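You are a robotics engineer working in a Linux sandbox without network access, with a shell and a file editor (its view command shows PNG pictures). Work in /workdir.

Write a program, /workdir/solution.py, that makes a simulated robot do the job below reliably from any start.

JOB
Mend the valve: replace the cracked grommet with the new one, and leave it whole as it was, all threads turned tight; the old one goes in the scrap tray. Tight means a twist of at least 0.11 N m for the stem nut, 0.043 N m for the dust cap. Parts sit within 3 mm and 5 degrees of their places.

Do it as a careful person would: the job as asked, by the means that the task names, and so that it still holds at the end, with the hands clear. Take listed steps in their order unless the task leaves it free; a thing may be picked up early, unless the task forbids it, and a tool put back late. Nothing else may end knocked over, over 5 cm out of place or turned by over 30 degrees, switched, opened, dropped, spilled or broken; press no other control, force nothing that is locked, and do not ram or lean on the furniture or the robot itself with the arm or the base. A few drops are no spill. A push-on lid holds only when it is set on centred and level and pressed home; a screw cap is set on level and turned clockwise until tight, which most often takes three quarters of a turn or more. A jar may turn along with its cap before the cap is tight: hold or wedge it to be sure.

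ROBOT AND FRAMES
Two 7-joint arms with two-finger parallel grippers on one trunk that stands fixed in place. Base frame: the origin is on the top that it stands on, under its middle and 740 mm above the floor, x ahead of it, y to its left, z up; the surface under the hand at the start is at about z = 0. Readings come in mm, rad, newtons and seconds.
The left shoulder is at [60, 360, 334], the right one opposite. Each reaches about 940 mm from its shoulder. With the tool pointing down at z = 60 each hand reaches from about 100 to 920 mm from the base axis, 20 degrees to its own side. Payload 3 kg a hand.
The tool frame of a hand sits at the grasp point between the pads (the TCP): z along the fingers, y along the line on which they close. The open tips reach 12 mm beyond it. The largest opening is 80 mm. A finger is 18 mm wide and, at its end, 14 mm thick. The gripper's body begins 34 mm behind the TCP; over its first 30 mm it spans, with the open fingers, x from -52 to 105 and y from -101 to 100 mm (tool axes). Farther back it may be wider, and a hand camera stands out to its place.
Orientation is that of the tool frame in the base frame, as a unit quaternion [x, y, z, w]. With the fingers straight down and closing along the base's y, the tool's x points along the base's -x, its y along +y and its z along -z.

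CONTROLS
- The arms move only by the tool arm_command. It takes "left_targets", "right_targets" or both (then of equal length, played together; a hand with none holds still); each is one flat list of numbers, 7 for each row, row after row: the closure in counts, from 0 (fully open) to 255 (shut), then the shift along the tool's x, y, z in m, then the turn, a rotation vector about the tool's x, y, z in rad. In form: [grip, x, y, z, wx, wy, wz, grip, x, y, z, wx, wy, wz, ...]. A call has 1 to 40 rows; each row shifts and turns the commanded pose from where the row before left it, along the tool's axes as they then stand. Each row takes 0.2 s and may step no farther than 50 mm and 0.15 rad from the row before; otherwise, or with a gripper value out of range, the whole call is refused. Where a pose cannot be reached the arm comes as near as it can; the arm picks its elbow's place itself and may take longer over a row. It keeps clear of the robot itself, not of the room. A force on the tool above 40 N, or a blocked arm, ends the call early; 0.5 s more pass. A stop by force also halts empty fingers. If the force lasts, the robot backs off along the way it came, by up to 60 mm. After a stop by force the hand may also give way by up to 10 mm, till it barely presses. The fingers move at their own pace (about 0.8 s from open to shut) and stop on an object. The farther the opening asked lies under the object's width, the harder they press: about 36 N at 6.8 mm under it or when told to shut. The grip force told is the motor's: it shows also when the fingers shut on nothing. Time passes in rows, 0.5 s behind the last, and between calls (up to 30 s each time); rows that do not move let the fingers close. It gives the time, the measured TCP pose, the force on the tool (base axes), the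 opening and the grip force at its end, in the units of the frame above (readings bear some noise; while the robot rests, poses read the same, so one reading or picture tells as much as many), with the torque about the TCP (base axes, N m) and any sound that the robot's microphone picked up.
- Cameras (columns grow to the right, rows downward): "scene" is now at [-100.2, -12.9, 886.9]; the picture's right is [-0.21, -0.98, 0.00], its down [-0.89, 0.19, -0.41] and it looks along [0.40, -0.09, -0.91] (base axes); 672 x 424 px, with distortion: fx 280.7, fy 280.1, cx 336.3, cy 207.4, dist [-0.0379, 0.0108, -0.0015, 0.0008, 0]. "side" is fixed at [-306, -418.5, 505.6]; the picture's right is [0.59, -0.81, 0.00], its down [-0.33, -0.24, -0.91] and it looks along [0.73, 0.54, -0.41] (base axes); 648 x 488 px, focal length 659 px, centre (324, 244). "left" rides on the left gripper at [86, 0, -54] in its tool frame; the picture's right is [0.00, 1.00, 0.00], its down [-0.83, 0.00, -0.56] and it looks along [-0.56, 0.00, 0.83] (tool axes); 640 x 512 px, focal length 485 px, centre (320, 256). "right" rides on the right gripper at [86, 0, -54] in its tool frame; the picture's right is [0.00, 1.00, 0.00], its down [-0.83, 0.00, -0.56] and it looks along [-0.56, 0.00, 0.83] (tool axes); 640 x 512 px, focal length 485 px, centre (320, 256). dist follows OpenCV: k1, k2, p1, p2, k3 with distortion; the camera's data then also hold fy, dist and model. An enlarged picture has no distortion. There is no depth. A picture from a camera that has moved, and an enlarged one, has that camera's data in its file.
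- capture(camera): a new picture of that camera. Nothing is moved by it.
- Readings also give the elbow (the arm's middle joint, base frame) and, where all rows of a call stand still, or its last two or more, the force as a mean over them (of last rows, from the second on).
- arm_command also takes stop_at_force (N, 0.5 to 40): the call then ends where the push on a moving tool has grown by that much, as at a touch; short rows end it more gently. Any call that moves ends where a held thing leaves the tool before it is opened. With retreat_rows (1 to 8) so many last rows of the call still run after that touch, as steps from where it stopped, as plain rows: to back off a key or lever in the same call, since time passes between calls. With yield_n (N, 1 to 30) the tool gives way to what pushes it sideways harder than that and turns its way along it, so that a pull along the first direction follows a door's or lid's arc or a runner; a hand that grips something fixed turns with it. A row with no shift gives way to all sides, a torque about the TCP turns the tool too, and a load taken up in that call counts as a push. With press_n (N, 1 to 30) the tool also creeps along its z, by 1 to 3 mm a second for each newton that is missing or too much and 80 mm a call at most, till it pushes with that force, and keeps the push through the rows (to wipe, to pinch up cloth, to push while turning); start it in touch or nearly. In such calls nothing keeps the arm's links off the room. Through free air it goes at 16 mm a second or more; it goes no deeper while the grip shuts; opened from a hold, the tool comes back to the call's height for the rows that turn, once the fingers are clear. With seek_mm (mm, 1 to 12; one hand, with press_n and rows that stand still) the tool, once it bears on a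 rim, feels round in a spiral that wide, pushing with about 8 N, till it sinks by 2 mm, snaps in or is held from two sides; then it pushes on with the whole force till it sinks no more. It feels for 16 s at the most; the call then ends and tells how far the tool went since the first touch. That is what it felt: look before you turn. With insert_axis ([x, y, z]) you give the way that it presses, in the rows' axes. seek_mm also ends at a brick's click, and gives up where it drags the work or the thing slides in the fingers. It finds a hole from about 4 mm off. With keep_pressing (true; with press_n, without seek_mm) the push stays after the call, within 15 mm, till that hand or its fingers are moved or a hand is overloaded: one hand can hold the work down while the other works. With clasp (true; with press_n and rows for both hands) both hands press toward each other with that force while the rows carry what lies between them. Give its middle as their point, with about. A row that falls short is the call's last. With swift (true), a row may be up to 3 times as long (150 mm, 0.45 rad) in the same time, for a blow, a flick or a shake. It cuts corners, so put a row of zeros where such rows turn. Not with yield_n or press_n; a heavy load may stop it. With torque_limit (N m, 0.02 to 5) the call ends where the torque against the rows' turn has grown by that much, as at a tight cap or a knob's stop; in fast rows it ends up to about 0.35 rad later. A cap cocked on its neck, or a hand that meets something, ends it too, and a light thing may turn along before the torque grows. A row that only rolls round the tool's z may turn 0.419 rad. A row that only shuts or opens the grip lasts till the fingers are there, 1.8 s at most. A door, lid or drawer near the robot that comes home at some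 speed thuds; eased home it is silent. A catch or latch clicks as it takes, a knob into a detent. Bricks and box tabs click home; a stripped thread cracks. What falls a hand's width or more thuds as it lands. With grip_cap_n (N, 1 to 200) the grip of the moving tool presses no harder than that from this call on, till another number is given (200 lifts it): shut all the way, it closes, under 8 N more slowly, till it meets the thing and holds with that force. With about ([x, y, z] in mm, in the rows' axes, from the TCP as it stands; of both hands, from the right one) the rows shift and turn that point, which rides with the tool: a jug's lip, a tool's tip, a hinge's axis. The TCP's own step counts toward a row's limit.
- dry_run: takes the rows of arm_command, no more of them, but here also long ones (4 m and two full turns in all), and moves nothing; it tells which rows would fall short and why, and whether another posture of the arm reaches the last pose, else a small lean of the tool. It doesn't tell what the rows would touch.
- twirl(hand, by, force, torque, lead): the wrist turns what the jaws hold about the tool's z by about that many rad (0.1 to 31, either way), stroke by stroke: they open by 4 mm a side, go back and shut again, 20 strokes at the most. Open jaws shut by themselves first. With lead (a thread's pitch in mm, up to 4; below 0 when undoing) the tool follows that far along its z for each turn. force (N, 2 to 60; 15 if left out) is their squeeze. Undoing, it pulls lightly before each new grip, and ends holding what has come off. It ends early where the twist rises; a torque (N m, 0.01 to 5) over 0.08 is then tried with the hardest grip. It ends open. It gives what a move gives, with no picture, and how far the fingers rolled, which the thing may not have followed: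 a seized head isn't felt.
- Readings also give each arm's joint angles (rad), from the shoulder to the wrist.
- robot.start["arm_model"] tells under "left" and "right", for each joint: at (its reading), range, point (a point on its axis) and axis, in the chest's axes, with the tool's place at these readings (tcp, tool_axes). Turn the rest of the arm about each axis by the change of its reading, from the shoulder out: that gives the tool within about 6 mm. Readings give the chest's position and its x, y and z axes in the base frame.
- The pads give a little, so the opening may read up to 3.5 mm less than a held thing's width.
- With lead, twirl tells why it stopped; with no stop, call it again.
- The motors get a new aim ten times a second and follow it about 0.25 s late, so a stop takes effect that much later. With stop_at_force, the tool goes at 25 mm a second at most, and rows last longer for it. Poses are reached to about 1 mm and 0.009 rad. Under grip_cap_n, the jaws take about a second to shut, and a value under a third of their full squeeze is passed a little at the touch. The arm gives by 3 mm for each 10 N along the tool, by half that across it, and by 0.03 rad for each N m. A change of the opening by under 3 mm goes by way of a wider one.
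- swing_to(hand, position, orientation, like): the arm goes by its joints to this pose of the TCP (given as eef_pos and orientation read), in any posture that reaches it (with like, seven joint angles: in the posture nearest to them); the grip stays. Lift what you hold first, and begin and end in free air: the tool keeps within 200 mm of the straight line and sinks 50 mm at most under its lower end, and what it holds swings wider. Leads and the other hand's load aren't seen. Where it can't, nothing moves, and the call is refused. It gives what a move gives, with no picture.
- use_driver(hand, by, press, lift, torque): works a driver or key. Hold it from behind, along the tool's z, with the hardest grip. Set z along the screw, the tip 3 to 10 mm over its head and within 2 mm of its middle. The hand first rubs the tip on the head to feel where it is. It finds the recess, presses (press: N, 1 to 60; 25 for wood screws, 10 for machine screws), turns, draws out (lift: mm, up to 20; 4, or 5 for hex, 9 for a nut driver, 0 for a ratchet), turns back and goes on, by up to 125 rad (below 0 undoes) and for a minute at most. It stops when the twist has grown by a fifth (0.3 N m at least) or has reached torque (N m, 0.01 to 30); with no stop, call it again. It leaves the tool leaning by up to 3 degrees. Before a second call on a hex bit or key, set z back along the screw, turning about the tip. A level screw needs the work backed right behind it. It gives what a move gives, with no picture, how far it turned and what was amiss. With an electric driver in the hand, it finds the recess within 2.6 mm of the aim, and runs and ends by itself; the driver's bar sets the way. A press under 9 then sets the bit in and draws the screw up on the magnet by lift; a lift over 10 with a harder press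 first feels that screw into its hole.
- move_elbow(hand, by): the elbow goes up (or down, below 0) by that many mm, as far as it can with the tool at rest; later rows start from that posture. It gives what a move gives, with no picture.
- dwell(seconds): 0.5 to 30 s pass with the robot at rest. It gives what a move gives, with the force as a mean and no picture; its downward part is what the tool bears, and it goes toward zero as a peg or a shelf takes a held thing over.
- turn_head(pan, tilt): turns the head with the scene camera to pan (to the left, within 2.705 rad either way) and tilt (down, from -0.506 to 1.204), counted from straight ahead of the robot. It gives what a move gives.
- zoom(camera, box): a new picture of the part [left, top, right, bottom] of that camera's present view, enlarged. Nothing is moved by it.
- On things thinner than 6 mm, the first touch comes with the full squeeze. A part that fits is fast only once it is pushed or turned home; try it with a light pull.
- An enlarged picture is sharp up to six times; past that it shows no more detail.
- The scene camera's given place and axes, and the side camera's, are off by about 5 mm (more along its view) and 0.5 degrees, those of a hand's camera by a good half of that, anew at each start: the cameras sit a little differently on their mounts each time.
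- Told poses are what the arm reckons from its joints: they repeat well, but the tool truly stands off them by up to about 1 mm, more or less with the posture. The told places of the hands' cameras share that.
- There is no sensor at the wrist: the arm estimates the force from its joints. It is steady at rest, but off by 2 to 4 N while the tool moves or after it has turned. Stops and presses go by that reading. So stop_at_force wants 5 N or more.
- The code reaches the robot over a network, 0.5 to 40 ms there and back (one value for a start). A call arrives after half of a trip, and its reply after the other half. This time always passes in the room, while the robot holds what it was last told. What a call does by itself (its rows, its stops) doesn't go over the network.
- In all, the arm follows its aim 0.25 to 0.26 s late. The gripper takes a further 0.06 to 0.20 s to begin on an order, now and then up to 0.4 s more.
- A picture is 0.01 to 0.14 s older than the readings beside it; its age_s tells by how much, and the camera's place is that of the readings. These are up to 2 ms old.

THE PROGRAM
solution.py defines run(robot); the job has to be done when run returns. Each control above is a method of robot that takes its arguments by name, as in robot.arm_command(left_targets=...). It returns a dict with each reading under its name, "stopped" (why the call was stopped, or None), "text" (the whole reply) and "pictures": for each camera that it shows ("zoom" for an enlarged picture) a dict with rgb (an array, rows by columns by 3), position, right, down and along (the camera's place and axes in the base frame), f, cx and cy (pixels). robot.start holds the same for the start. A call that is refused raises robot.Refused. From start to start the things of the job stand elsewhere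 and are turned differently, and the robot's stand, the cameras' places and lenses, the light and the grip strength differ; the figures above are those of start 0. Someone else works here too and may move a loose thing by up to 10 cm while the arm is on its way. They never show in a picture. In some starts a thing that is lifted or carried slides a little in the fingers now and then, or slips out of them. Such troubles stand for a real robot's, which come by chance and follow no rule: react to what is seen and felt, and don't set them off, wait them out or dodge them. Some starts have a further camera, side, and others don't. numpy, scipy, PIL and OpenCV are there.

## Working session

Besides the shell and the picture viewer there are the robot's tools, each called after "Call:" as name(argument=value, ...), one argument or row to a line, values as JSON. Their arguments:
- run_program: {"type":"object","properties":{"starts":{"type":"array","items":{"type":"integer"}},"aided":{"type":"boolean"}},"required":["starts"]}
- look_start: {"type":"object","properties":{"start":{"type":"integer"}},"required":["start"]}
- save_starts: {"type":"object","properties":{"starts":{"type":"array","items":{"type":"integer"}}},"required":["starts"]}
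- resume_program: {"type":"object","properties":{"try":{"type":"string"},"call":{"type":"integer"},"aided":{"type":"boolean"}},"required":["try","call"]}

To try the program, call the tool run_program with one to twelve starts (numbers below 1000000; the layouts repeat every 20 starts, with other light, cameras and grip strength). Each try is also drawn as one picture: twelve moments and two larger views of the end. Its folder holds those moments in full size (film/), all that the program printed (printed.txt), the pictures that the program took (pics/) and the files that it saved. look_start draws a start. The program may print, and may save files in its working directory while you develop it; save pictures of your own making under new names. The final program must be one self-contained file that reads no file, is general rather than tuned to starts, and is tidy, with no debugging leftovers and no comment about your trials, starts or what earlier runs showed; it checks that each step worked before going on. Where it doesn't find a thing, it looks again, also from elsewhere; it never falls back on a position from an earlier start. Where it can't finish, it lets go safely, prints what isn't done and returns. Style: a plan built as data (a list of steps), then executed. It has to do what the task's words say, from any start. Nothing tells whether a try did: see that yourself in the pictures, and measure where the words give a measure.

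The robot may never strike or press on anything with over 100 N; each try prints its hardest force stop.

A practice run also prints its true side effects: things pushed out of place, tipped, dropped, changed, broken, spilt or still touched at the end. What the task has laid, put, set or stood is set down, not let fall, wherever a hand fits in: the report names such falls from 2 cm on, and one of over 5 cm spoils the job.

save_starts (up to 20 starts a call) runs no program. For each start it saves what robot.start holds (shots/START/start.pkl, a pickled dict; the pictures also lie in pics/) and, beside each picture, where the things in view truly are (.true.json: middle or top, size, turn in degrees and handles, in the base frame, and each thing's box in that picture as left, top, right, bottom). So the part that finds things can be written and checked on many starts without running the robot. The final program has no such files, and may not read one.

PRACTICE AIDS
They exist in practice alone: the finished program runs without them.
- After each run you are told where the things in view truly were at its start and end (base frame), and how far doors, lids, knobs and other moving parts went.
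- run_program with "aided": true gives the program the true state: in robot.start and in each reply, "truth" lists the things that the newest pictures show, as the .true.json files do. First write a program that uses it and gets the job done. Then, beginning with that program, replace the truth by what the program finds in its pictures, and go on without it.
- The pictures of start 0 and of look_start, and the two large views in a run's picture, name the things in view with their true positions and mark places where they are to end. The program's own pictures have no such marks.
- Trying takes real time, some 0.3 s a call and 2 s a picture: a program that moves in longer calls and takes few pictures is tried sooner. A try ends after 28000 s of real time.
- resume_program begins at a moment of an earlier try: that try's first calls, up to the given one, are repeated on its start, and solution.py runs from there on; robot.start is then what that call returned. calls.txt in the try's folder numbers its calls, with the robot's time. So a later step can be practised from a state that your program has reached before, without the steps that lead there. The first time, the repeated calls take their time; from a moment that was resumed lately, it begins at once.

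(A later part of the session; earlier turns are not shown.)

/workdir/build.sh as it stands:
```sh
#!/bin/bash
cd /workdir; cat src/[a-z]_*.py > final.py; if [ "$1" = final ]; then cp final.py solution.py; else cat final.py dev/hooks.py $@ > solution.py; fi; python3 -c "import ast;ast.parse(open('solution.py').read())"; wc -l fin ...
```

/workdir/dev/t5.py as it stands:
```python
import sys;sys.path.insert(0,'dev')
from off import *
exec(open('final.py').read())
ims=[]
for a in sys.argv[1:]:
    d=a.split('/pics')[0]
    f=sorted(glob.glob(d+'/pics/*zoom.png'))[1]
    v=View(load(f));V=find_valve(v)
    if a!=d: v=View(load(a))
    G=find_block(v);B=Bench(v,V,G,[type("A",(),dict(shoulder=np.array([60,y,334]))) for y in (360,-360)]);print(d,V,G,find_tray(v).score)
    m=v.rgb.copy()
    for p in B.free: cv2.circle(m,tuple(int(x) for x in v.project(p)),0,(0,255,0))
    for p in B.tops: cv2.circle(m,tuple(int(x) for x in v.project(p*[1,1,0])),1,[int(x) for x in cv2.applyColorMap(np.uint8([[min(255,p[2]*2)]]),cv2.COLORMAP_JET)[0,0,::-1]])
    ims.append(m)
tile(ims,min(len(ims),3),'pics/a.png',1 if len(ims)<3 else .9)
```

```bash
cd /workdir && cat dev/shove.py dev/drop.py sumup.sh prints.sh; python3 dev/t5.py runs/031_start42 runs/031_start46 runs/031_start57 runs/024_start8 runs/026_start16 runs/031_start45 | tail -1; ./build.sh dev/shove.py
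```

```text
# ---- the washer is put at awkward places, over and over
def print(*a): _L('PRINT', *a)
def _run(robot):
    job = Job(robot); rng = np.random.default_rng(int(robot.start['pictures']['scene']['rgb'].sum()))
    for step in PLAN[:4]: assert carry_out(job, step)
    arm = job.arm; home = job.loose[WASHER].middle.copy(); part = WASHER; view = job.overview
    for k in range(8):
        if not carry_out(job, Step('take', part, (Job.take,))): return
        for _ in range(3000):
            t = home + turn(Z, rng.uniform(0, 360)) @ X * rng.uniform(40, 100); t[2] = 0
            ok = all(view.sample(view.bare, t + ring(r, 0)).all() for r in (4, 10)) and all(apart(t, p.middle) > 22 for p in job.loose.values())
            hard = not view.sample(view.bare, t + ring(24, 0)).all() or min(apart(t, a.shoulder) for a in job.arms) < 200 or arm.ease(t) < -20 or apart(t, Z) < 130 or any(apart(t, p.middle) < 32 for p in job.loose.values())
            if ok and hard: break
        try: st = job.roomiest(part, *[[arm.at(at_height(t, z), yaw) for yaw in arm.yaws(t)] for z in (16, 24, 34, 46, 60, 90, 128)], enough=6)
        except Trouble: print('CANNOT PUT', t); job.park(part); continue
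        job.go_over(st.point, st.yaw); arm.move(st, step=15); job.let_go(part); arm.lift()
        job.loose[part] = standing(part, home, 0); print('PUT', np.round(t[:2]), 'from', st.point[2])
    if carry_out(job, Step('take', part, (Job.take, Job.park))): print('ALL OK')

# ---- drops on purpose
_send, _carry = Arm.send, carry_out
def carry_out(job, step):
    _S.setdefault('rng', np.random.default_rng(int(job.robot.start['pictures']['scene']['rgb'].sum()) + SEED))
    _S['left'] = _S['rng'].uniform(10, 230)
    return _carry(job, step)
def send(self, rows, **o):
    job = _S.get('job')
    if job and job.held and self.opening == 0 and not o and _S.get('left', -1) > 0:
        for k, r in enumerate(rows):
            _S['left'] -= 1000 * np.linalg.norm(r[1:4])
            if _S['left'] <= 0:
                rows = [list(r) for r in rows + self.row() * 5]
                for r in rows[max(0, k - 1):k + 2]: r[0] = round(255 * (1 - (job.held.width + 4) / 80))
                print('DROP', job.held.name); _S['dropped'] = job.held.name
                break
    return _send(self, rows, **o)
Arm.send = send
_search = Job.search
def search(self, part):
    try: _search(self, part)
    finally: _L('PRINT found', part.name, 'stem' if part in self.on_stem else _fmt(self.loose.get(part)), 'true', _S['truth'].get(part.name), 'valve', np.round(self.valve[:2]))
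Job.search = search
_b_print = print
def print(*a): _L('PRINT', *a)
SEED = 0
#!/bin/bash
# short report for runs NNN
cd /workdir; for d in runs/$1_start*; do echo "== $d $(grep -c '#' $d/log.txt) $(grep -o 'CAL [a-z]*' $d/log.txt | tail -1) swings $(grep -c SWING $d/log.txt)"; python3 - $d <<'P'
import sys,re
for l in open(sys.argv[1]+'/log.txt'):
    l=l.strip()
    if l.startswith('INHAND'):
        n=[float(x) for x in re.findall(r'-?\d+\.?\d*',l)]
        if len(n)>=9 and (max(abs(n[i]-n[5+i]) for i in range(3))>1.6 or abs(n[7])>3.6 or n[3]>2.5 or abs(n[5])>2): print('  ',l[:120])
        if len(n)<9 and (abs(n[2])>3.6 or n[3]>2.5 or abs(n[0])>2): print('  ',l[:120])
    if l.startswith('PRINT') and 'mended' not in l or 'crack ' in l or 'Error' in l or 'hardest' in l and not globals().get('h') and (h:=1): print('  ',l[6:170] if l[0]=='P' else l[:12]+l[-100:])
P
done
#!/bin/bash
cd /workdir; for d in runs/$1_start${2:-*}; do echo "== $d"; grep -E "PRINT|Error" $d/log.txt | grep -v "does not sit right" | sed -E 's/ +/ /g; s/PRINT //; s/^ ?(take|lay|fit|screw|see)[^:]*: //; s/ valve \[.*//; s/spin -?[0-9]+ //; s/(\.[0-9])[0-9]+/\1/g' | cut -c1-110; done
runs/031_start45 [196.67756783  39.33656404  96.5       ] [141.2478706  -90.48231915  10.        ] 1.0037352244059246
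1330 final.py
```

View /workdir/pics/a.png

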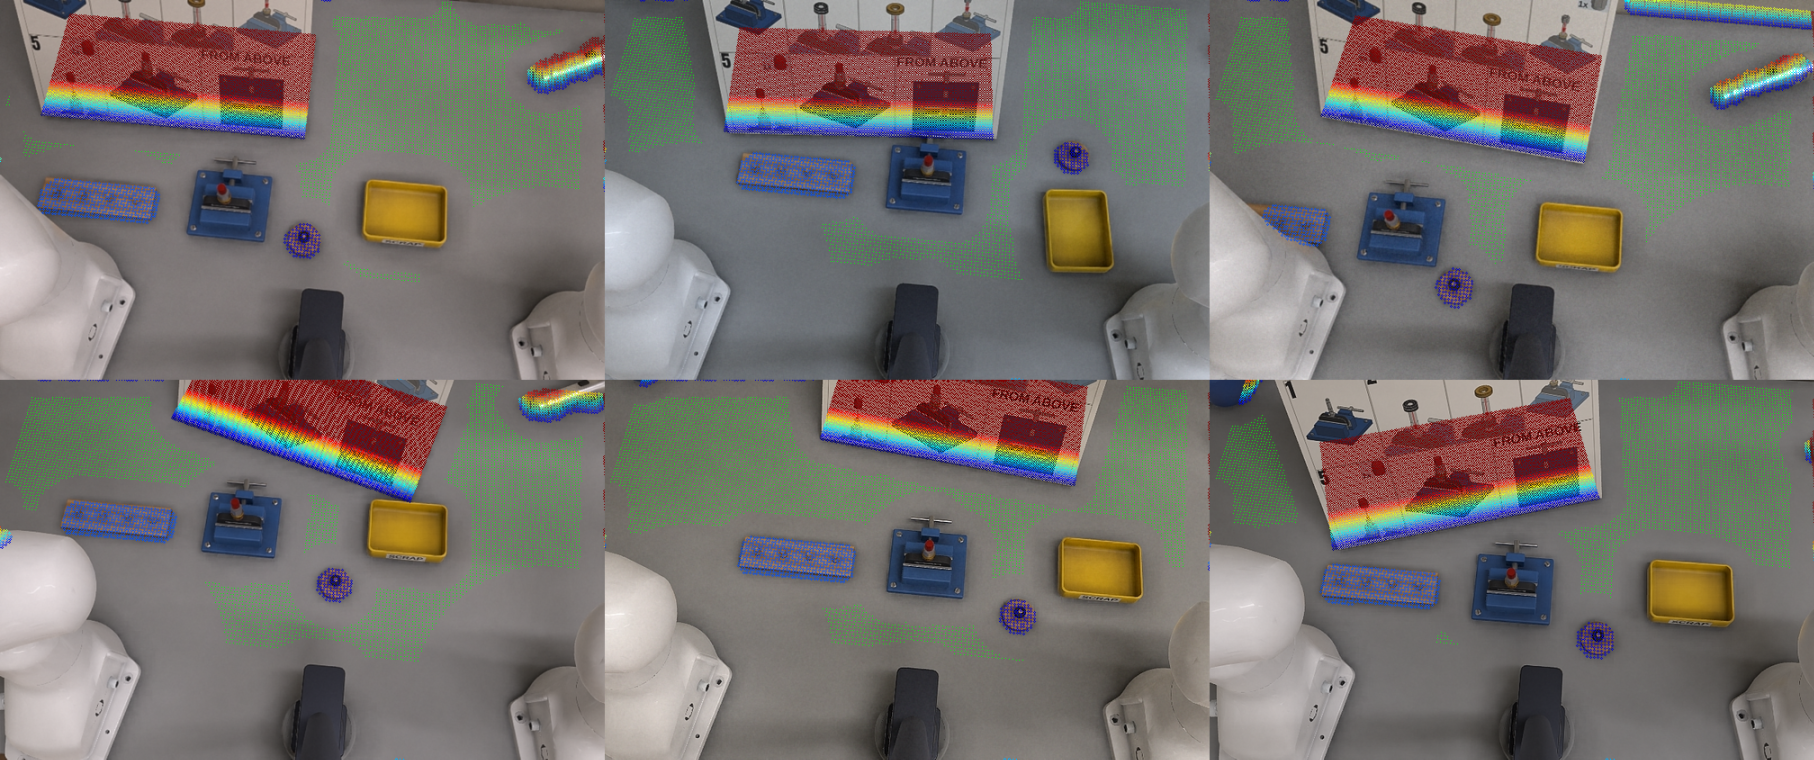

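Call:
run_program(
  starts=[42,43,45,46,47,49,54,57],
  aided=true,
)

```text
start 42: the program ran to its end; ended at 838 s after 1055 calls; force stops 0; side effects: none; picture: runs/032_start42/film.png
truly, at the start (base frame, mm): new grommet middle [167.0, 34.0, 20.0], turned -125.0 degrees; seat washer middle [200.0, 150.0, 68.0], turned -90.0 degrees; stem nut middle [200.0, 150.0, 78.0], turned -90.0 degrees; dust cap middle [200.0, 150.0, 97.0], turned -90.0 degrees; cracked grommet middle [200.0, 150.0, 62.0], turned -90.0 degrees; scrap top [220.0, -110.0, 4.0], turned -90.0 degrees; leaflet middle [429.0, 261.0, 133.0], turned -90.0 degrees; oil can middle [530.0, 701.0, 93.0], turned -70.0 degrees; peg stand middle [200.0, 350.0, 13.0], turned -90.0 degrees
truly, at the end (base frame, mm): new grommet middle [167.0, 34.0, 20.0], turned -125.0 degrees; seat washer middle [369.0, 20.0, 2.0], turned 94.0 degrees; stem nut middle [290.0, 35.0, 8.0], turned 29.0 degrees; dust cap middle [235.0, 45.0, 7.0], turned -49.0 degrees; cracked grommet middle [200.0, 150.0, 62.0], turned -90.0 degrees; scrap top [220.0, -110.0, 4.0], turned -90.0 degrees; scrap tray middle [220.0, -110.0, 14.0], turned -90.0 degrees; round peg block middle [167.0, 34.0, 13.0], turned -125.0 degrees; leaflet middle [429.0, 261.0, 133.0], turned -90.0 degrees; oil can middle [530.0, 701.0, 93.0], turned -70.0 degrees; torch middle [510.0, -390.0, 22.0], turned -65.0 degrees; peg stand middle [200.0, 350.0, 13.0], turned -90.0 degrees

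start 43: the program ran to its end; ended at 1398 s after 1512 calls; force stops 0; side effects: none; picture: runs/032_start43/film.png
truly, at the start (base frame, mm): new grommet middle [223.0, -24.0, 20.0], turned -72.0 degrees; seat washer middle [300.0, 100.0, 68.0], turned -90.0 degrees; stem nut middle [300.0, 100.0, 78.0], turned -90.0 degrees; dust cap middle [300.0, 100.0, 97.0], turned -90.0 degrees; cracked grommet middle [300.0, 100.0, 62.0], turned -90.0 degrees; scrap top [342.0, -33.0, 4.0], turned -91.0 degrees; leaflet middle [554.0, 61.0, 133.0], turned -100.0 degrees; scrap tray middle [342.0, -33.0, 14.0], turned -91.0 degrees; peg stand middle [300.0, 300.0, 13.0], turned -90.0 degrees; round peg block middle [223.0, -24.0, 13.0], turned -72.0 degrees
truly, at the end (base frame, mm): new grommet middle [223.0, -24.0, 20.0], turned -72.0 degrees; seat washer middle [375.0, 199.0, 2.0], turned -53.0 degrees; stem nut middle [180.0, 45.0, 8.0], turned 59.0 degrees; dust cap middle [210.0, 99.0, 7.0], turned -99.0 degrees; cracked grommet middle [300.0, 100.0, 62.0], turned -90.0 degrees; scrap top [342.0, -33.0, 4.0], turned -91.0 degrees; peg stand middle [300.0, 300.0, 13.0], turned -90.0 degrees; leaflet middle [554.0, 61.0, 133.0], turned -100.0 degrees; scrap tray middle [342.0, -33.0, 14.0], turned -91.0 degrees; round peg block middle [223.0, -24.0, 13.0], turned -72.0 degrees; oil can middle [630.0, 650.0, 93.0], turned -70.0 degrees

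start 45: the program ran to its end; ended at 984 s after 797 calls; force stops 0; side effects: vr nut on the floor; picture: runs/032_start45/film.png
truly, at the start (base frame, mm): new grommet middle [144.0, -78.0, 20.0], turned -74.0 degrees; seat washer middle [200.0, 50.0, 68.0], turned -90.0 degrees; stem nut middle [200.0, 50.0, 78.0], turned -90.0 degrees; dust cap middle [200.0, 50.0, 97.0], turned -90.0 degrees; cracked grommet middle [200.0, 50.0, 62.0], turned -90.0 degrees; scrap top [220.0, -210.0, 4.0], turned -90.0 degrees; leaflet middle [405.0, 152.0, 133.0], turned -73.0 degrees; torch middle [510.0, -490.0, 22.0], turned -65.0 degrees; oil can middle [530.0, 601.0, 93.0], turned -70.0 degrees
truly, at the end (base frame, mm): new grommet middle [144.0, -78.0, 20.0], turned -74.0 degrees; seat washer middle [294.0, -110.0, 2.0], turned 110.0 degrees; stem nut middle [-227.0, 486.0, -732.0], turned -10.0 degrees; dust cap middle [214.0, -54.0, 7.0], turned -1.0 degrees; cracked grommet middle [200.0, 50.0, 62.0], turned -92.0 degrees; scrap top [220.0, -210.0, 4.0], turned -90.0 degrees; scrap tray middle [220.0, -210.0, 14.0], turned -90.0 degrees; round peg block middle [144.0, -78.0, 13.0], turned -74.0 degrees; leaflet middle [406.0, 152.0, 133.0], turned -73.0 degrees; torch middle [510.0, -490.0, 22.0], turned -65.0 degrees; peg stand middle [200.0, 250.0, 13.0], turned -90.0 degrees

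start 46: the program ran to its end; ended at 1499 s after 3727 calls; force stops 0; side effects: none; picture: runs/032_start46/film.png
truly, at the start (base frame, mm): new grommet middle [320.0, -224.0, 20.0], turned -100.0 degrees; seat washer middle [250.0, 0.0, 68.0], turned -90.0 degrees; stem nut middle [250.0, 0.0, 78.0], turned -90.0 degrees; dust cap middle [250.0, 0.0, 97.0], turned -90.0 degrees; cracked grommet middle [250.0, 0.0, 62.0], turned -90.0 degrees; scrap top [195.0, -226.0, 4.0], turned 4.0 degrees; leaflet middle [420.0, 113.0, 133.0], turned -86.0 degrees; torch middle [560.0, -540.0, 22.0], turned -65.0 degrees; round peg block middle [320.0, -224.0, 13.0], turned -100.0 degrees
truly, at the end (base frame, mm): new grommet middle [320.0, -224.0, 20.0], turned -100.0 degrees; seat washer middle [185.0, -120.0, 2.0], turned 159.0 degrees; stem nut middle [165.0, -60.0, 8.0], turned 90.0 degrees; dust cap middle [165.0, 35.0, 7.0], turned -82.0 degrees; cracked grommet middle [250.0, 0.0, 62.0], turned -90.0 degrees; scrap top [195.0, -226.0, 4.0], turned 4.0 degrees; scrap tray middle [195.0, -226.0, 14.0], turned 4.0 degrees; round peg block middle [320.0, -224.0, 13.0], turned -100.0 degrees; leaflet middle [420.0, 113.0, 133.0], turned -86.0 degrees; peg stand middle [250.0, 200.0, 13.0], turned -90.0 degrees; torch middle [560.0, -540.0, 22.0], turned -65.0 degrees

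start 47: the program ran to its end; ended at 866 s after 1063 calls; force stops 0; side effects: none; picture: runs/032_start47/film.png
truly, at the start (base frame, mm): new grommet middle [265.0, 75.0, 20.0], turned -77.0 degrees; seat washer middle [300.0, 200.0, 68.0], turned -90.0 degrees; stem nut middle [300.0, 200.0, 78.0], turned -90.0 degrees; dust cap middle [300.0, 200.0, 97.0], turned -90.0 degrees; scrap top [320.0, -60.0, 4.0], turned -90.0 degrees; leaflet middle [565.0, 219.0, 133.0], turned -83.0 degrees; peg stand middle [300.0, 400.0, 13.0], turned -90.0 degrees; scrap tray middle [320.0, -60.0, 14.0], turned -90.0 degrees; oil can middle [630.0, 750.0, 93.0], turned -70.0 degrees
truly, at the end (base frame, mm): new grommet middle [265.0, 75.0, 20.0], turned -77.0 degrees; seat washer middle [394.0, 115.0, 2.0], turned -88.0 degrees; stem nut middle [210.0, 120.0, 8.0], turned 90.0 degrees; dust cap middle [335.0, 95.0, 7.0], turned -150.0 degrees; cracked grommet middle [300.0, 200.0, 62.0], turned -90.0 degrees; scrap top [320.0, -60.0, 4.0], turned -90.0 degrees; round peg block middle [265.0, 75.0, 13.0], turned -77.0 degrees; scrap tray middle [320.0, -60.0, 14.0], turned -90.0 degrees; leaflet middle [565.0, 219.0, 133.0], turned -83.0 degrees; peg stand middle [300.0, 400.0, 13.0], turned -90.0 degrees

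start 49: the program ran to its end; ended at 683 s after 509 calls; force stops 0; side effects: none; picture: runs/032_start49/film.png
truly, at the start (base frame, mm): new grommet middle [200.0, -28.0, 20.0], turned -88.0 degrees; seat washer middle [200.0, 100.0, 68.0], turned -90.0 degrees; stem nut middle [200.0, 100.0, 78.0], turned -90.0 degrees; dust cap middle [200.0, 100.0, 97.0], turned -90.0 degrees; cracked grommet middle [200.0, 100.0, 62.0], turned -90.0 degrees; scrap top [220.0, -160.0, 4.0], turned -90.0 degrees; leaflet middle [397.0, 226.0, 133.0], turned -85.0 degrees; oil can middle [530.0, 651.0, 93.0], turned -70.0 degrees; peg stand middle [200.0, 300.0, 13.0], turned -90.0 degrees
truly, at the end (base frame, mm): new grommet middle [200.0, -28.0, 20.0], turned -88.0 degrees; seat washer middle [284.0, 41.0, 2.0], turned 137.0 degrees; stem nut middle [134.0, 10.0, 8.0], turned 89.0 degrees; dust cap middle [115.0, 100.0, 7.0], turned 91.0 degrees; cracked grommet middle [200.0, 100.0, 62.0], turned -90.0 degrees; scrap top [220.0, -160.0, 4.0], turned -90.0 degrees; round peg block middle [200.0, -28.0, 13.0], turned -88.0 degrees; leaflet middle [397.0, 226.0, 133.0], turned -85.0 degrees; scrap tray middle [220.0, -160.0, 14.0], turned -90.0 degrees; peg stand middle [200.0, 300.0, 13.0], turned -90.0 degrees; oil can middle [530.0, 651.0, 93.0], turned -70.0 degrees

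start 54: the program ran to its end; ended at 463 s after 394 calls; force stops 0; side effects: none; picture: runs/032_start54/film.png
truly, at the start (base frame, mm): new grommet middle [127.0, 46.0, 20.0], turned -67.0 degrees; seat washer middle [200.0, 200.0, 68.0], turned -90.0 degrees; stem nut middle [200.0, 200.0, 78.0], turned -90.0 degrees; dust cap middle [200.0, 200.0, 97.0], turned -90.0 degrees; cracked grommet middle [200.0, 200.0, 62.0], turned -90.0 degrees; scrap top [220.0, -60.0, 4.0], turned -90.0 degrees; leaflet middle [440.0, 269.0, 133.0], turned -81.0 degrees; oil can middle [530.0, 750.0, 93.0], turned -70.0 degrees; peg stand middle [200.0, 400.0, 13.0], turned -90.0 degrees; scrap tray middle [220.0, -60.0, 14.0], turned -90.0 degrees
truly, at the end (base frame, mm): new grommet middle [127.0, 46.0, 20.0], turned -67.0 degrees; seat washer middle [80.0, 184.0, 2.0], turned -153.0 degrees; stem nut middle [249.0, 75.0, 8.0], turned 90.0 degrees; dust cap middle [199.0, 100.0, 7.0], turned -168.0 degrees; cracked grommet middle [200.0, 200.0, 62.0], turned -89.0 degrees; scrap top [220.0, -60.0, 4.0], turned -90.0 degrees; round peg block middle [127.0, 46.0, 13.0], turned -67.0 degrees; peg stand middle [200.0, 400.0, 13.0], turned -90.0 degrees; scrap tray middle [220.0, -60.0, 14.0], turned -90.0 degrees; leaflet middle [440.0, 269.0, 133.0], turned -81.0 degrees; oil can middle [530.0, 750.0, 93.0], turned -70.0 degrees
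, self.yaw), step=25)
    ~~~~~~~~~^^^^^^^^^^^^^^^^^^^^^^^^^^^^^^^^^^^^^^^^^^^^^^^^^^^^^^
  File "solution.py", line 606, in move
    self.send(self.line(goal, step))
    ~~~~~~~~~^^^^^^^^^^^^^^^^^^^^^^^
  File "solution.py", line 600, in send
    raise Trouble(self.stopped)
<run_path>.Trouble: stopped in row 4 (right hand): the held thing left the tool; the commanded pose is now the measured one

start 57: the program ran to its end; ended at 962 s after 1137 calls; force stops 0; side effects: none; picture: runs/032_start57/film.png
truly, at the start (base frame, mm): new grommet middle [82.0, 110.0, 20.0], turned -115.0 degrees; seat washer middle [150.0, 200.0, 68.0], turned -90.0 degrees; stem nut middle [150.0, 200.0, 78.0], turned -90.0 degrees; dust cap middle [150.0, 200.0, 97.0], turned -90.0 degrees; cracked grommet middle [150.0, 200.0, 62.0], turned -90.0 degrees; scrap top [170.0, -60.0, 4.0], turned -90.0 degrees; leaflet middle [407.0, 139.0, 133.0], turned -95.0 degrees; peg stand middle [150.0, 400.0, 13.0], turned -90.0 degrees; oil can middle [480.0, 750.0, 93.0], turned -70.0 degrees
truly, at the end (base frame, mm): new grommet middle [82.0, 110.0, 20.0], turned -115.0 degrees; seat washer middle [244.0, 105.0, 2.0], turned -131.0 degrees; stem nut middle [155.0, 44.0, 8.0], turned -80.0 degrees; dust cap middle [180.0, 100.0, 7.0], turned -84.0 degrees; cracked grommet middle [150.0, 200.0, 62.0], turned -90.0 degrees; scrap top [170.0, -60.0, 4.0], turned -90.0 degrees; leaflet middle [407.0, 139.0, 133.0], turned -95.0 degrees; round peg block middle [82.0, 110.0, 13.0], turned -115.0 degrees; scrap tray middle [170.0, -60.0, 14.0], turned -90.0 degrees; peg stand middle [150.0, 400.0, 13.0], turned -90.0 degrees; oil can middle [480.0, 750.0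, 93.0], turned -70.0 degrees
```

```bash
cd /workdir && ./prints.sh 032 | grep -v "is not where it was" | uniq -c | cut -c5-; grep -n "stem nut" runs/032_start45/log.txt | cut -c1-260 | head -30
```

```text
  1 == runs/032_start42
  1 PUT [301. 66.] from 16.0
  1 PUT [310. -75.] from 16.0
  1 PUT [312. 59.] from 24.0
  1 PUT [260. 60.] from 16.0
  1 PUT [369. 21.] from 128.0
  5 there is no room for the hand at the seat washer
  1 == runs/032_start43
  1 PUT [325. 192.] from 16.0
  1 PUT [390. 163.] from 16.0
  1 PUT [457. 245.] from 16.0
  1 PUT [414. 118.] from 16.0
  1 the seat washer is nowhere to be seen
  1 PUT [349. 180.] from 16.0
  1 PUT [447. 174.] from 16.0
  1 PUT [349. 258.] from 16.0
  1 PUT [313. 196.] from 16.0
  1 ALL OK
  1 == runs/032_start45
  1 PUT [377. -95.] from 46.0
  1 PUT [359. -80.] from 24.0
  1 PUT [301. -49.] from 16.0
  1 PUT [345. -69.] from 16.0
  1 PUT [295. -15.] from 24.0
  1 PUT [234. -78.] from 16.0
  1 PUT [346. -58.] from 16.0
  1 PUT [372. -95.] from 34.0
  1 ALL OK
  1 == runs/032_start46
  1 stopped in row 4 (left hand): the held thing left the tool; the commanded pose is now the measured one
  1 PUT [144. -48.] from 16.0
  1 PUT [ 268. -146.] from 16.0
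  1 PUT [ 275. -150.] from 16.0
  1 PUT [ 242. -143.] from 16.0
  1 PUT [ 206. -154.] from 16.0
  1 PUT [ 244. -149.] from 16.0
  1 PUT [247. -76.] from 24.0
  1 PUT [ 244. -147.] from 16.0
  1 ALL OK
  1 == runs/032_start47
  1 PUT [417. 221.] from 16.0
  1 PUT [426. 299.] from 16.0
  1 CANNOT PUT [375.4 397.7 0. ]
  1 PUT [369. 387.] from 90.0
  1 PUT [434. 352.] from 34.0
  1 PUT [421. 227.] from 16.0
  1 PUT [426. 262.] from 16.0
  1 CANNOT PUT [432.0 365.0 0. ]
  1 ALL OK
  1 == runs/032_start49
  1 PUT [ 303. -107.] from 16.0
  1 PUT [333. -14.] from 90.0
  1 PUT [279. -80.] from 16.0
  1 PUT [284. 41.] from 46.0
  5 there is no room for the hand at the seat washer
  1 == runs/032_start54
  1 PUT [129. 162.] from 16.0
  1 PUT [ 90. 181.] from 16.0
  1 PUT [ 81. 185.] from 16.0
  1 == runs/032_start57
  1 PUT [279. 58.] from 16.0
  1 PUT [160. 123.] from 16.0
  1 PUT [291. 128.] from 24.0
  1 PUT [200. 126.] from 16.0
  1 PUT [194. 73.] from 16.0
  1 PUT [297. 188.] from 24.0
  1 there is no room for the hand at the seat washer
  1 PUT [252. 164.] from 16.0
  1 PUT [191. 77.] from 16.0
  1 ALL OK
2:  #1 r t2 n5 [ 429.2 -336.9  379.7] [ 0.  -0.2  0. ] w 79.9 ff 0.1 F [ 2 -1  0] T -0.02 q3 0.0 q4 2.52   {'new grommet': (144, -78, 20, -74, 0), 'seat washer': (200, 50, 68, -90, 0), 'stem nut': (200, 50, 78, -90, 0), 'dust cap': (200, 50, 97, -90, 0), 'crac
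72:> take stem nut
73:  > draw_off stem nut
74:    > grip_on_stem stem nut 1 30
75:      > see_on_stem stem nut 100
78:        REC 116 stem nut <[200.55  50.15  78.5 ] tilt 0.0 spin 1 s 0.44> true (200, 50, 78, -90, 0)
81:      > close_on stem nut [[200.52  49.6   85.  ] yaw -179 lean [0. 0. 0.]] 30
86:    #122 l t103 n9 [200.4  49.7  85. ] [ 0.5 -0.   0.1] w 14.6 ff 28.7 F [10  4  0] T 0.12 q3 0.1 q4 2.90   {'stem nut': (200, 50, 78, 90, 0)}
88:    #124 l t109 n9 [200.7  49.8  85.7] [ 0.3 -0.1  0.1] w 14.6 ff 29.2 F [ 7 -1  2] T -0.21 q3 0.2 q4 2.90   {'stem nut': (200, 50, 79, -90, 0)}
90:    #126 l t115 n9 [200.6  49.8  86. ] [ 0.2 -0.   0.1] w 14.6 ff 29.3 F [9 4 0] T -0.04 q3 0.3 q4 2.90   {'stem nut': (200, 50, 79, 90, 0)}
92:    #128 l t121 n9 [200.5  49.8  86.6] [ 0.5 -0.3  0.1] w 14.6 ff 28.8 F [8 3 1] T -0.17 q3 0.3 q4 2.90   {'stem nut': (200, 50, 80, -90, 0)}
94:    #130 l t127 n9 [200.9  49.8  87. ] [ 0.5 -0.1 -0. ] w 14.6 ff 28.7 F [14 -1 -4] T -0.14 q3 0.4 q4 2.90   {'stem nut': (200, 50, 80, 90, 0)}
96:    #132 l t133 n9 [200.5  49.8  87.9] [ 0.3 -0.3 -0. ] w 14.6 ff 29.2 F [ 8 -1 -1] T -0.11 q3 0.4 q4 2.91   {'stem nut': (200, 50, 81, -90, 0)}
98:    #134 l t138 n9 [200.3  49.7  88.7] [ 0.5 -0.2  0.1] w 14.6 ff 29.4 F [9 5 0] T -0.28 q3 0.5 q4 2.91   {'stem nut': (200, 50, 81, 90, 0)}
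100:    #136 l t145 n9 [200.2  49.7  88.4] [ 0.7 -0.1  0.1] w 14.6 ff 29.3 F [11  3 -8] T 0.0 q3 0.5 q4 2.91   {'stem nut': (200, 50, 82, -90, 0)}
102:    #138 l t151 n9 [200.1  49.8  89.6] [ 0.5 -0.   0.2] w 14.6 ff 29.1 F [11  2 -5] T -0.18 q3 0.5 q4 2.90   {'stem nut': (200, 50, 82, 90, 0)}
103:    #139 l t155 n11 [200.6  49.8  90. ] [-179.7    0.1    0. ] w 14.6 ff 29.1 F [2 6 2] T -0.2 q3 0.5 q4 2.91   {'stem nut': (200, 50, 82, 91, 0)}
104:    #140 l t157 n9 [200.4  49.8  90.5] [ 0.3 -0.   0.1] w 14.6 ff 29.1 F [10  3 -4] T -0.07 q3 0.6 q4 2.90   {'stem nut': (200, 50, 83, -90, 0)}
105:    #141 l t161 n11 [200.5  49.7  90.9] [-179.7    0.    -0.1] w 14.6 ff 28.3 F [1 5 5] T -0.2 q3 0.5 q4 2.91   {'stem nut': (200, 50, 83, -89, 0)}
106:    #142 l t163 n9 [200.3  49.8  91.4] [ 0.5 -0.1  0.3] w 14.6 ff 28.4 F [ 8  2 -2] T -0.15 q3 0.6 q4 2.90   {'stem nut': (200, 50, 83, 90, 0)}
108:    #144 l t169 n9 [200.1  49.8  91.5] [ 0.3  0.  -0.1] w 14.6 ff 28.6 F [9 4 0] T -0.12 q3 0.6 q4 2.91   {'stem nut': (200, 50, 84, -90, 0)}
110:    #146 l t175 n9 [200.6  49.   94.9] [ 0.5 -0.1 -0. ] w 14.6 ff 29.0 F [7 2 7] T -0.11 q3 0.6 q4 2.91   {'stem nut': (200, 49, 88, 90, 0)}
111:    #147 l t178 n6 [200.3  50.2 119.8] [ 0.5 -0.1 -0. ] w 14.6 ff 28.8 F [7 2 9] T -0.11 q3 0.6 q4 2.91   {'stem nut': (200, 51, 113, 90, 0)}
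112:> park stem nut
113:  > go_to_bare_spot stem nut [200.52  49.6   96.5 ] 15
114:    #149 l t178 n1 [200.3  50.2 127.7] [ 0.5 -0.1 -0. ] w 14.6 ff 28.8 F [6 2 7] T -0.17 q3 0.6 q4 2.91   {'stem nut': (200, 50, 120, 90, 0)}
115:    #150 l t180 n4 [275.7 -55.4 127.9] [ 0.5  0.1 -0.1] w 14.6 ff 28.8 F [6 2 8] T -0.04 q3 0.5 q4 2.51   {'stem nut': (275, -55, 120, 90, 0)}
117:  > set_down stem nut [[275. -55.  15.] yaw 0 lean [0. 0. 0.]] 0
118:    #152 l t181 n4 [274.6 -54.8  40.2] [ 0.5  0.  -0.2] w 14.6 ff 29.0 F [7 0 9] T -0.03 q3 0.3 q4 2.46   {'stem nut': (274, -55, 33, 90, 0)}
119:    > see_in_hand stem nut
```

```bash
cd /workdir && grep -n "'stem nut'" runs/032_start45/log.txt | tail -5 | cut -c1-240; n=$(grep -n "'stem nut'" runs/032_start45/log.txt | awk -F: '$1>135{print $1; exit}'); echo $n; grep -n "PUT\|thud" runs/032_start45/log.txt | cut -c1-200
```

```text
853:      #641 l t792 n2 [ 310.3 -105.1  127.7] [ 6.1 -0.1  0.1] w 29.3 ff 0.1 F [9 2 6] T 0.11 q3 -0.2 q4 2.30   {'stem nut': (297, -72, 109, 66, 8)}
863:    #643 l t793 n1 [ 310.4 -105.   128.1] [ 6.2 -0.1 -0. ] w 39.1 ff 0.1 F [7 1 5] T 0.04 q3 -0.2 q4 2.30   {'stem nut': (296, -67, 110, 66, 8)}
866:      #644 l t795 n6 [ 309.7 -104.7  270.3] [ 6.2 -0.1 -0. ] w 39.1 ff 0.0 F [8 0 5] T -0.13 q3 -0.2 q4 2.22   {'stem nut': (295, -67, 251, 67, 7)}
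867:      #645 l t796 n3 [ 310.2 -104.5  380.6] [ 6.3 -0.1 -0. ] w 39.1 ff 0.1 F [ 8 -1  5] T -0.31 q3 -0.2 q4 2.05   {'stem nut': (271, -69, 12, 43, 117)}
868:      #646 l t800 n16 [430.4 499.5 377.9] [-24.    0.3  -0.2] w 39.1 ff 0.0 F [4 0 3] T -0.06 q3 -0.9 q4 2.39  ['heard: thud, thud, thud, thud'] {'stem nut': (-227, 486, -732, -10, 90)}
184
202:PRINT PUT [377. -95.] from 46.0
318:PRINT PUT [359. -80.] from 24.0
433:PRINT PUT [301. -49.] from 16.0
526:PRINT PUT [345. -69.] from 16.0
607:PRINT PUT [295. -15.] from 24.0
738:PRINT PUT [234. -78.] from 16.0
847:PRINT PUT [346. -58.] from 16.0
868:      #646 l t800 n16 [430.4 499.5 377.9] [-24.    0.3  -0.2] w 39.1 ff 0.0 F [4 0 3] T -0.06 q3 -0.9 q4 2.39  ['heard: thud, thud, thud, thud'] {'stem nut': (-227, 486, -732, -10, 90)}
962:PRINT PUT [372. -95.] from 34.0
```

```bash
cd /workdir && grep -n -B8 -A6 "held thing left" runs/032_start46/log.txt | head -24 | cut -c1-250; echo; grep -n -B8 "STOP.*held thing left" runs/032_start54/log.txt | head -12 | cut -c1-250
```

```text
150-        #172 l t204 n1 [250.2   0.1  76.7] [-104.2   -0.1   -0.1] w 17.3 ff 14.3 F [0 0 1] T 0.0 q3 -0.1 q4 2.69   {'seat washer': (250, 1, 68, -80, 1)}
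151-    #173 l t207 n8 [249.8   0.3 115.5] [-104.2   -0.1   -0.2] w 17.3 ff 14.4 F [ 1 -1  0] T -0.29 q3 -0.1 q4 2.71   {'seat washer': (250, 1, 107, -80, 1)}
152-> park seat washer
153-  > go_to_bare_spot seat washer [250.22   0.29  96.5 ] 10.50
154-    SWING [ 0.07  0.01 -0.09  0.    0.1  -0.   -0.08] [-0.2  0.2 -0.2] None
155-    SWING [ 0.07 -0.01 -0.1  -0.    0.09  0.01 -0.08] [-0.4  0.3  0.4] None
156-    SWING [ 0.12 -0.02 -0.14 -0.    0.07  0.01 -0.07] [-0.3  0.   0.1] None
157-    #178 l t210 n1 [249.7   0.2 128.1] [-104.2    0.     0.3] w 17.3 ff 14.3 F [ 0 -1  0] T -0.42 q3 -0.1 q4 2.71   {'seat washer': (250, 1, 120, -80, 2)}
158:    #179 l t213 n4 [ 214.6 -109.5  127.8] [-74.5   0.4   0.1] w 0.0 ff 19.2 F [2 0 0] T -0.28 q3 -0.1 q4 2.42 STOP stopped in row 4 (left hand): the held thing left the tool; the commanded pose is now the measured one ['heard: thud'] {'seat washe
159:    !! stopped in row 4 (left hand): the held thing left the tool; the commanded pose is now the measured one
160:  !! stopped in row 4 (left hand): the held thing left the tool; the commanded pose is now the measured one
161:PRINT take the seat washer off: stopped in row 4 (left hand): the held thing left the tool; the commanded pose is now the measured one
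162-> regroup seat washer
163-  > empty_hand
164-    #180 l t214 n1 [ 214.6 -109.5  127.8] [-74.5   0.4   0.1] w 10.1 ff 0.1 F [ 2 -1  0] T -0.25 q3 -0.1 q4 2.42   
165-  > search seat washer
166-    > look_round
167-      #181 l t215 n6 [ 214.7 -109.1  270.4] [-74.5  -0.    0.2] w 10.1 ff 0.0 F [ 2  0 -1] T -0.26 q3 -0.0 q4 2.33   

467-        #386 r t458 n1 [ 80.1 185.1  12.2] [138.9   0.    0. ] w 17.2 ff 12.5 F [ 2  0 -1] T -0.08 q3 0.0 q4 2.19   {'seat washer': (81, 185, 2, -153, 0)}
468-      #387 r t459 n5 [ 80.2 184.2  42.3] [138.9   0.    0. ] w 17.2 ff 13.1 F [ 2  0 -2] T -0.19 q3 0.0 q4 2.21   {'seat washer': (81, 184, 32, -153, 0)}
469-    < seize [[ 79.81 184.56  10.5 ] yaw 139 lean [0. 0. 0.]]
470-DRY row 3: the arm would meet the robot's body; short by 107.0 mm and 0.0 
471-DRY row 3: the arm would meet the robot's body; short by 96.0 mm and 0.0 r
472-DRY row 3: the arm would meet the robot's body; short by 75.0 mm and 0.0 r
473-SWING [-0.28  0.    0.28  0.    0.    0.    0.  ] [ 0.   0.  -0.1] None
474-SWING [-0.28  0.    0.28  0.    0.    0.    0.  ] [ 0.   0.  -0.1] None
475:#394 r t463 n4 [ 79.8 184.6 128.1] [139.   0.   0.] w 0.0 ff 3.2 F [ 2  1 -1] T -0.08 q3 0.1 q4 2.24 STOP stopped in row 4 (right hand): the held thing left the tool; the commanded pose is now the measured one ['heard: thud'] {'seat washer': (80,
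```

```bash
cd /workdir && sed -n 836,868p runs/032_start45/log.txt | cut -c1-250;  grep -n "'stem nut'" runs/032_start45/log.txt | awk -F: '$1>119' | grep -o "^[0-9]*\|'stem nut': ([^)]*)" | paste - -
```

```text
        #630 l t774 n13 [235.  -77.8  12.6] [155.6   0.1   0.1] w 29.0 ff 0.1 F [-2 -3  2] T -0.06 q3 0.1 q4 2.44 STOP stopped in row 7 (left hand): the force on the tool changed by as much as was asked; the commanded pose now li  
        #631 l t775 n1 [235.  -78.1  12.8] [155.6  -0.2  -0.3] w 18.2 ff 14.1 F [-1  0  1] T -0.09 q3 0.1 q4 2.43   {'seat washer': (234, -78, 2, 158, 0)}
      #632 l t777 n5 [235.4 -77.5  43.2] [155.7  -0.2  -0.3] w 18.2 ff 13.9 F [ 0  0 -1] T -0.04 q3 0.2 q4 2.46   {'seat washer': (235, -77, 32, 158, 0)}
    < seize [[234.71 -77.62  10.5 ] yaw -204 lean [0. 0. 0.]]
#634 l t778 n4 [235.  -77.4 127.4] [155.6  -0.3   0.2] w 18.2 ff 13.9 F [-1  1 -2] T -0.16 q3 0.3 q4 2.50   {'seat washer': (234, -77, 117, 158, 0)}
#635 l t785 n29 [346.1 -57.2 129.1] [20.3  0.  -0.2] w 18.2 ff 14.2 F [9 1 6] T -0.06 q3 -0.3 q4 2.38   {'seat washer': (346, -57, 118, 23, 0)}
#636 l t787 n8 [350.2 -61.1  24.8] [20.9  0.  -0.2] w 18.0 ff 13.9 F [14  0 26] T -0.02 q3 -0.2 q4 2.31   {'seat washer': (349, -61, 14, 24, 0), 'stem nut': (331, -37, 9, 78, 21)}
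> let_go seat washer
  #637 l t789 n1 [350.2 -61.5  26.8] [21.   0.2 -0.2] w 29.0 ff 0.1 F [9 2 8] T 0.0 q3 -0.2 q4 2.31   {'seat washer': (349, -61, 2, 24, 0), 'stem nut': (329, -33, 9, 80, 12)}
  #638 l t790 n3 [346.1 -58.1  40.2] [21.  -0.   0.2] w 29.3 ff 0.0 F [10 -1  5] T -0.14 q3 -0.2 q4 2.34   {'stem nut': (325, -30, 22, 81, 8)}
#639 l t791 n4 [345.8 -57.1 128. ] [21.1 -0.1 -0.1] w 29.3 ff 0.0 F [8 1 6] T -0.22 q3 -0.3 q4 2.38   {'stem nut': (325, -29, 110, 81, 8)}
PRINT PUT [346. -58.] from 16.0
> take seat washer
  > pick_up seat washer
    > seize seat washer
      > grasp seat washer
      < grasp [[ 309.89 -104.16   10.5 ] yaw 6 lean [0. 0. 0.]]
      #641 l t792 n2 [ 310.3 -105.1  127.7] [ 6.1 -0.1  0.1] w 29.3 ff 0.1 F [9 2 6] T 0.11 q3 -0.2 q4 2.30   {'stem nut': (297, -72, 109, 66, 8)}
      > see_loose seat washer 30
        REC 642 seat washer None true (349, -61, 2, 24, 0)
        !! the seat washer is not where it was
      !! the seat washer is not where it was
    !! the seat washer is not where it was
  !! the seat washer is not where it was
PRINT take: the seat washer is not where it was
> regroup seat washer
  > empty_hand
    #643 l t793 n1 [ 310.4 -105.   128.1] [ 6.2 -0.1 -0. ] w 39.1 ff 0.1 F [7 1 5] T 0.04 q3 -0.2 q4 2.30   {'stem nut': (296, -67, 110, 66, 8)}
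  > search seat washer
    > look_round
      #644 l t795 n6 [ 309.7 -104.7  270.3] [ 6.2 -0.1 -0. ] w 39.1 ff 0.0 F [8 0 5] T -0.13 q3 -0.2 q4 2.22   {'stem nut': (295, -67, 251, 67, 7)}
      #645 l t796 n3 [ 310.2 -104.5  380.6] [ 6.3 -0.1 -0. ] w 39.1 ff 0.1 F [ 8 -1  5] T -0.31 q3 -0.2 q4 2.05   {'stem nut': (271, -69, 12, 43, 117)}
      #646 l t800 n16 [430.4 499.5 377.9] [-24.    0.3  -0.2] w 39.1 ff 0.0 F [4 0 3] T -0.06 q3 -0.9 q4 2.39  ['heard: thud, thud, thud, thud'] {'stem nut': (-227, 486, -732, -10, 90)}
124	'stem nut': (274, -54, 12, 90, 0)
125	'stem nut': (275, -55, 8, 90, 0)
126	'stem nut': (275, -55, 9, 90, 0)
128	'stem nut': (275, -55, 8, 90, 0)
184	'stem nut': (329, -38, 8, 79, 0)
189	'stem nut': (330, -37, 8, 79, 0)
523	'stem nut': (329, -35, 8, 80, 0)
524	'stem nut': (328, -35, 8, 80, 0)
594	'stem nut': (328, -35, 8, 79, 0)
842	'stem nut': (331, -37, 9, 78, 21)
844	'stem nut': (329, -33, 9, 80, 12)
845	'stem nut': (325, -30, 22, 81, 8)
846	'stem nut': (325, -29, 110, 81, 8)
853	'stem nut': (297, -72, 109, 66, 8)
863	'stem nut': (296, -67, 110, 66, 8)
866	'stem nut': (295, -67, 251, 67, 7)
867	'stem nut': (271, -69, 12, 43, 117)
868	'stem nut': (-227, 486, -732, -10, 90)
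```

```bash
cd /workdir && sed -n 165,192p runs/032_start45/log.txt | cut -c1-230; grep -n "nowhere" runs/032_start43/log.txt | head -2; grep -n "PUT" runs/032_start43/log.txt
```

```text
      #181 l t218 n17 [ 310.4 -105.2   12.6] [6.2 0.  0. ] w 17.3 ff 13.9 F [-1  0  0] T 0.05 q3 0.2 q4 2.24 STOP stopped in row 10 (left hand): the force on the tool changed by as much as was asked; the commanded pose now l  {'se
      #182 l t219 n1 [ 310.2 -104.3   13.8] [6.1 0.  0. ] w 17.3 ff 14.1 F [0 1 0] T -0.02 q3 0.2 q4 2.25   {'seat washer': (309, -104, 6, 29, 0)}
      > let_go seat washer
        #183 l t220 n1 [ 310.3 -104.2   14.3] [ 6.1 -0.   0.1] w 29.3 ff 0.0 F [-1  0 -1] T -0.04 q3 0.2 q4 2.25   {'seat washer': (309, -104, 2, 29, 0)}
        #184 l t221 n3 [ 311.3 -104.3   39.2] [ 6.2 -0.   0.1] w 29.3 ff 0.0 F [ 0  0 -1] T -0.09 q3 0.2 q4 2.27   
    > see_loose seat washer 8
      REC 185 seat washer <[ 309.89 -104.16    2.  ] tilt 0.0 spin 0 s 0.61> true (309, -104, 2, 29, 0)
    < see_loose <[ 309.89 -104.16    2.  ] tilt 0.0 spin 0 s 0.61>
> take seat washer
  > pick_up seat washer
    > seize seat washer
      > grasp seat washer
      < grasp [[ 309.89 -104.16   10.5 ] yaw 6 lean [0. 0. 0.]]
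      #187 l t222 n3 [ 309.8 -103.8  128.1] [6.1 0.  0. ] w 29.3 ff 0.0 F [-1  1  1] T -0.05 q3 0.3 q4 2.31   
      > see_loose seat washer 30
        REC 188 seat washer <[ 309.52 -104.12    2.  ] tilt 0.0 spin 0 s 0.64> true (309, -104, 2, 29, 0)
      < see_loose <[ 309.52 -104.12    2.  ] tilt 0.0 spin 0 s 0.64>
      > grasp seat washer
      < grasp [[ 309.52 -104.12   10.5 ] yaw 6 lean [0. 0. 0.]]
      #190 l t224 n3 [ 309.2 -104.9   40.1] [6.2 0.1 0.1] w 29.3 ff 0.0 F [-1  3 -1] T -0.02 q3 0.2 q4 2.27   {'stem nut': (329, -38, 8, 79, 0)}
      > see_loose seat washer 6
        REC 191 seat washer <[ 309.78 -104.13    2.  ] tilt 0.0 spin 0 s 0.60> true (309, -104, 2, 29, 0)
      < see_loose <[ 309.78 -104.13    2.  ] tilt 0.0 spin 0 s 0.60>
      > close_on seat washer [[ 309.78 -104.13   10.5 ] yaw 6 lean [0. 0. 0.]] 15 -0.00
        #192 l t225 n1 [ 309.4 -104.1   25.6] [ 6.1 -0.   0.1] w 29.3 ff 0.0 F [-1  1 -1] T 0.05 q3 0.2 q4 2.26   {'stem nut': (330, -37, 8, 79, 0)}
        #193 l t226 n3 [ 310.  -104.5   15.1] [ 6.2 -0.   0.1] w 29.3 ff 0.1 F [-1  1  2] T 0.13 q3 0.2 q4 2.25   
        #194 l t228 n14 [ 310.1 -103.8   13.1] [ 6.1  0.  -0.5] w 29.3 ff 0.1 F [ 1 -2  0] T -0.02 q3 0.2 q4 2.25 STOP stopped in row 10 (left hand): the force on the tool changed by as much as was asked; the commanded pose now l 
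        #195 l t230 n1 [ 310.3 -104.6   13. ] [ 5.8  0.  -0.2] w 17.0 ff 14.1 F [ 1 -2 -1] T -0.09 q3 0.2 q4 2.25   {'seat washer': (309, -104, 2, 28, 0)}
1560:    !! the seat washer is nowhere to be seen
1561:  !! the seat washer is nowhere to be seen
204:PRINT PUT [325. 192.] from 16.0
275:PRINT PUT [390. 163.] from 16.0
350:PRINT PUT [457. 245.] from 16.0
476:PRINT PUT [414. 118.] from 16.0
1664:PRINT PUT [349. 180.] from 16.0
1735:PRINT PUT [447. 174.] from 16.0
1857:PRINT PUT [349. 258.] from 16.0
1928:PRINT PUT [313. 196.] from 16.0
```

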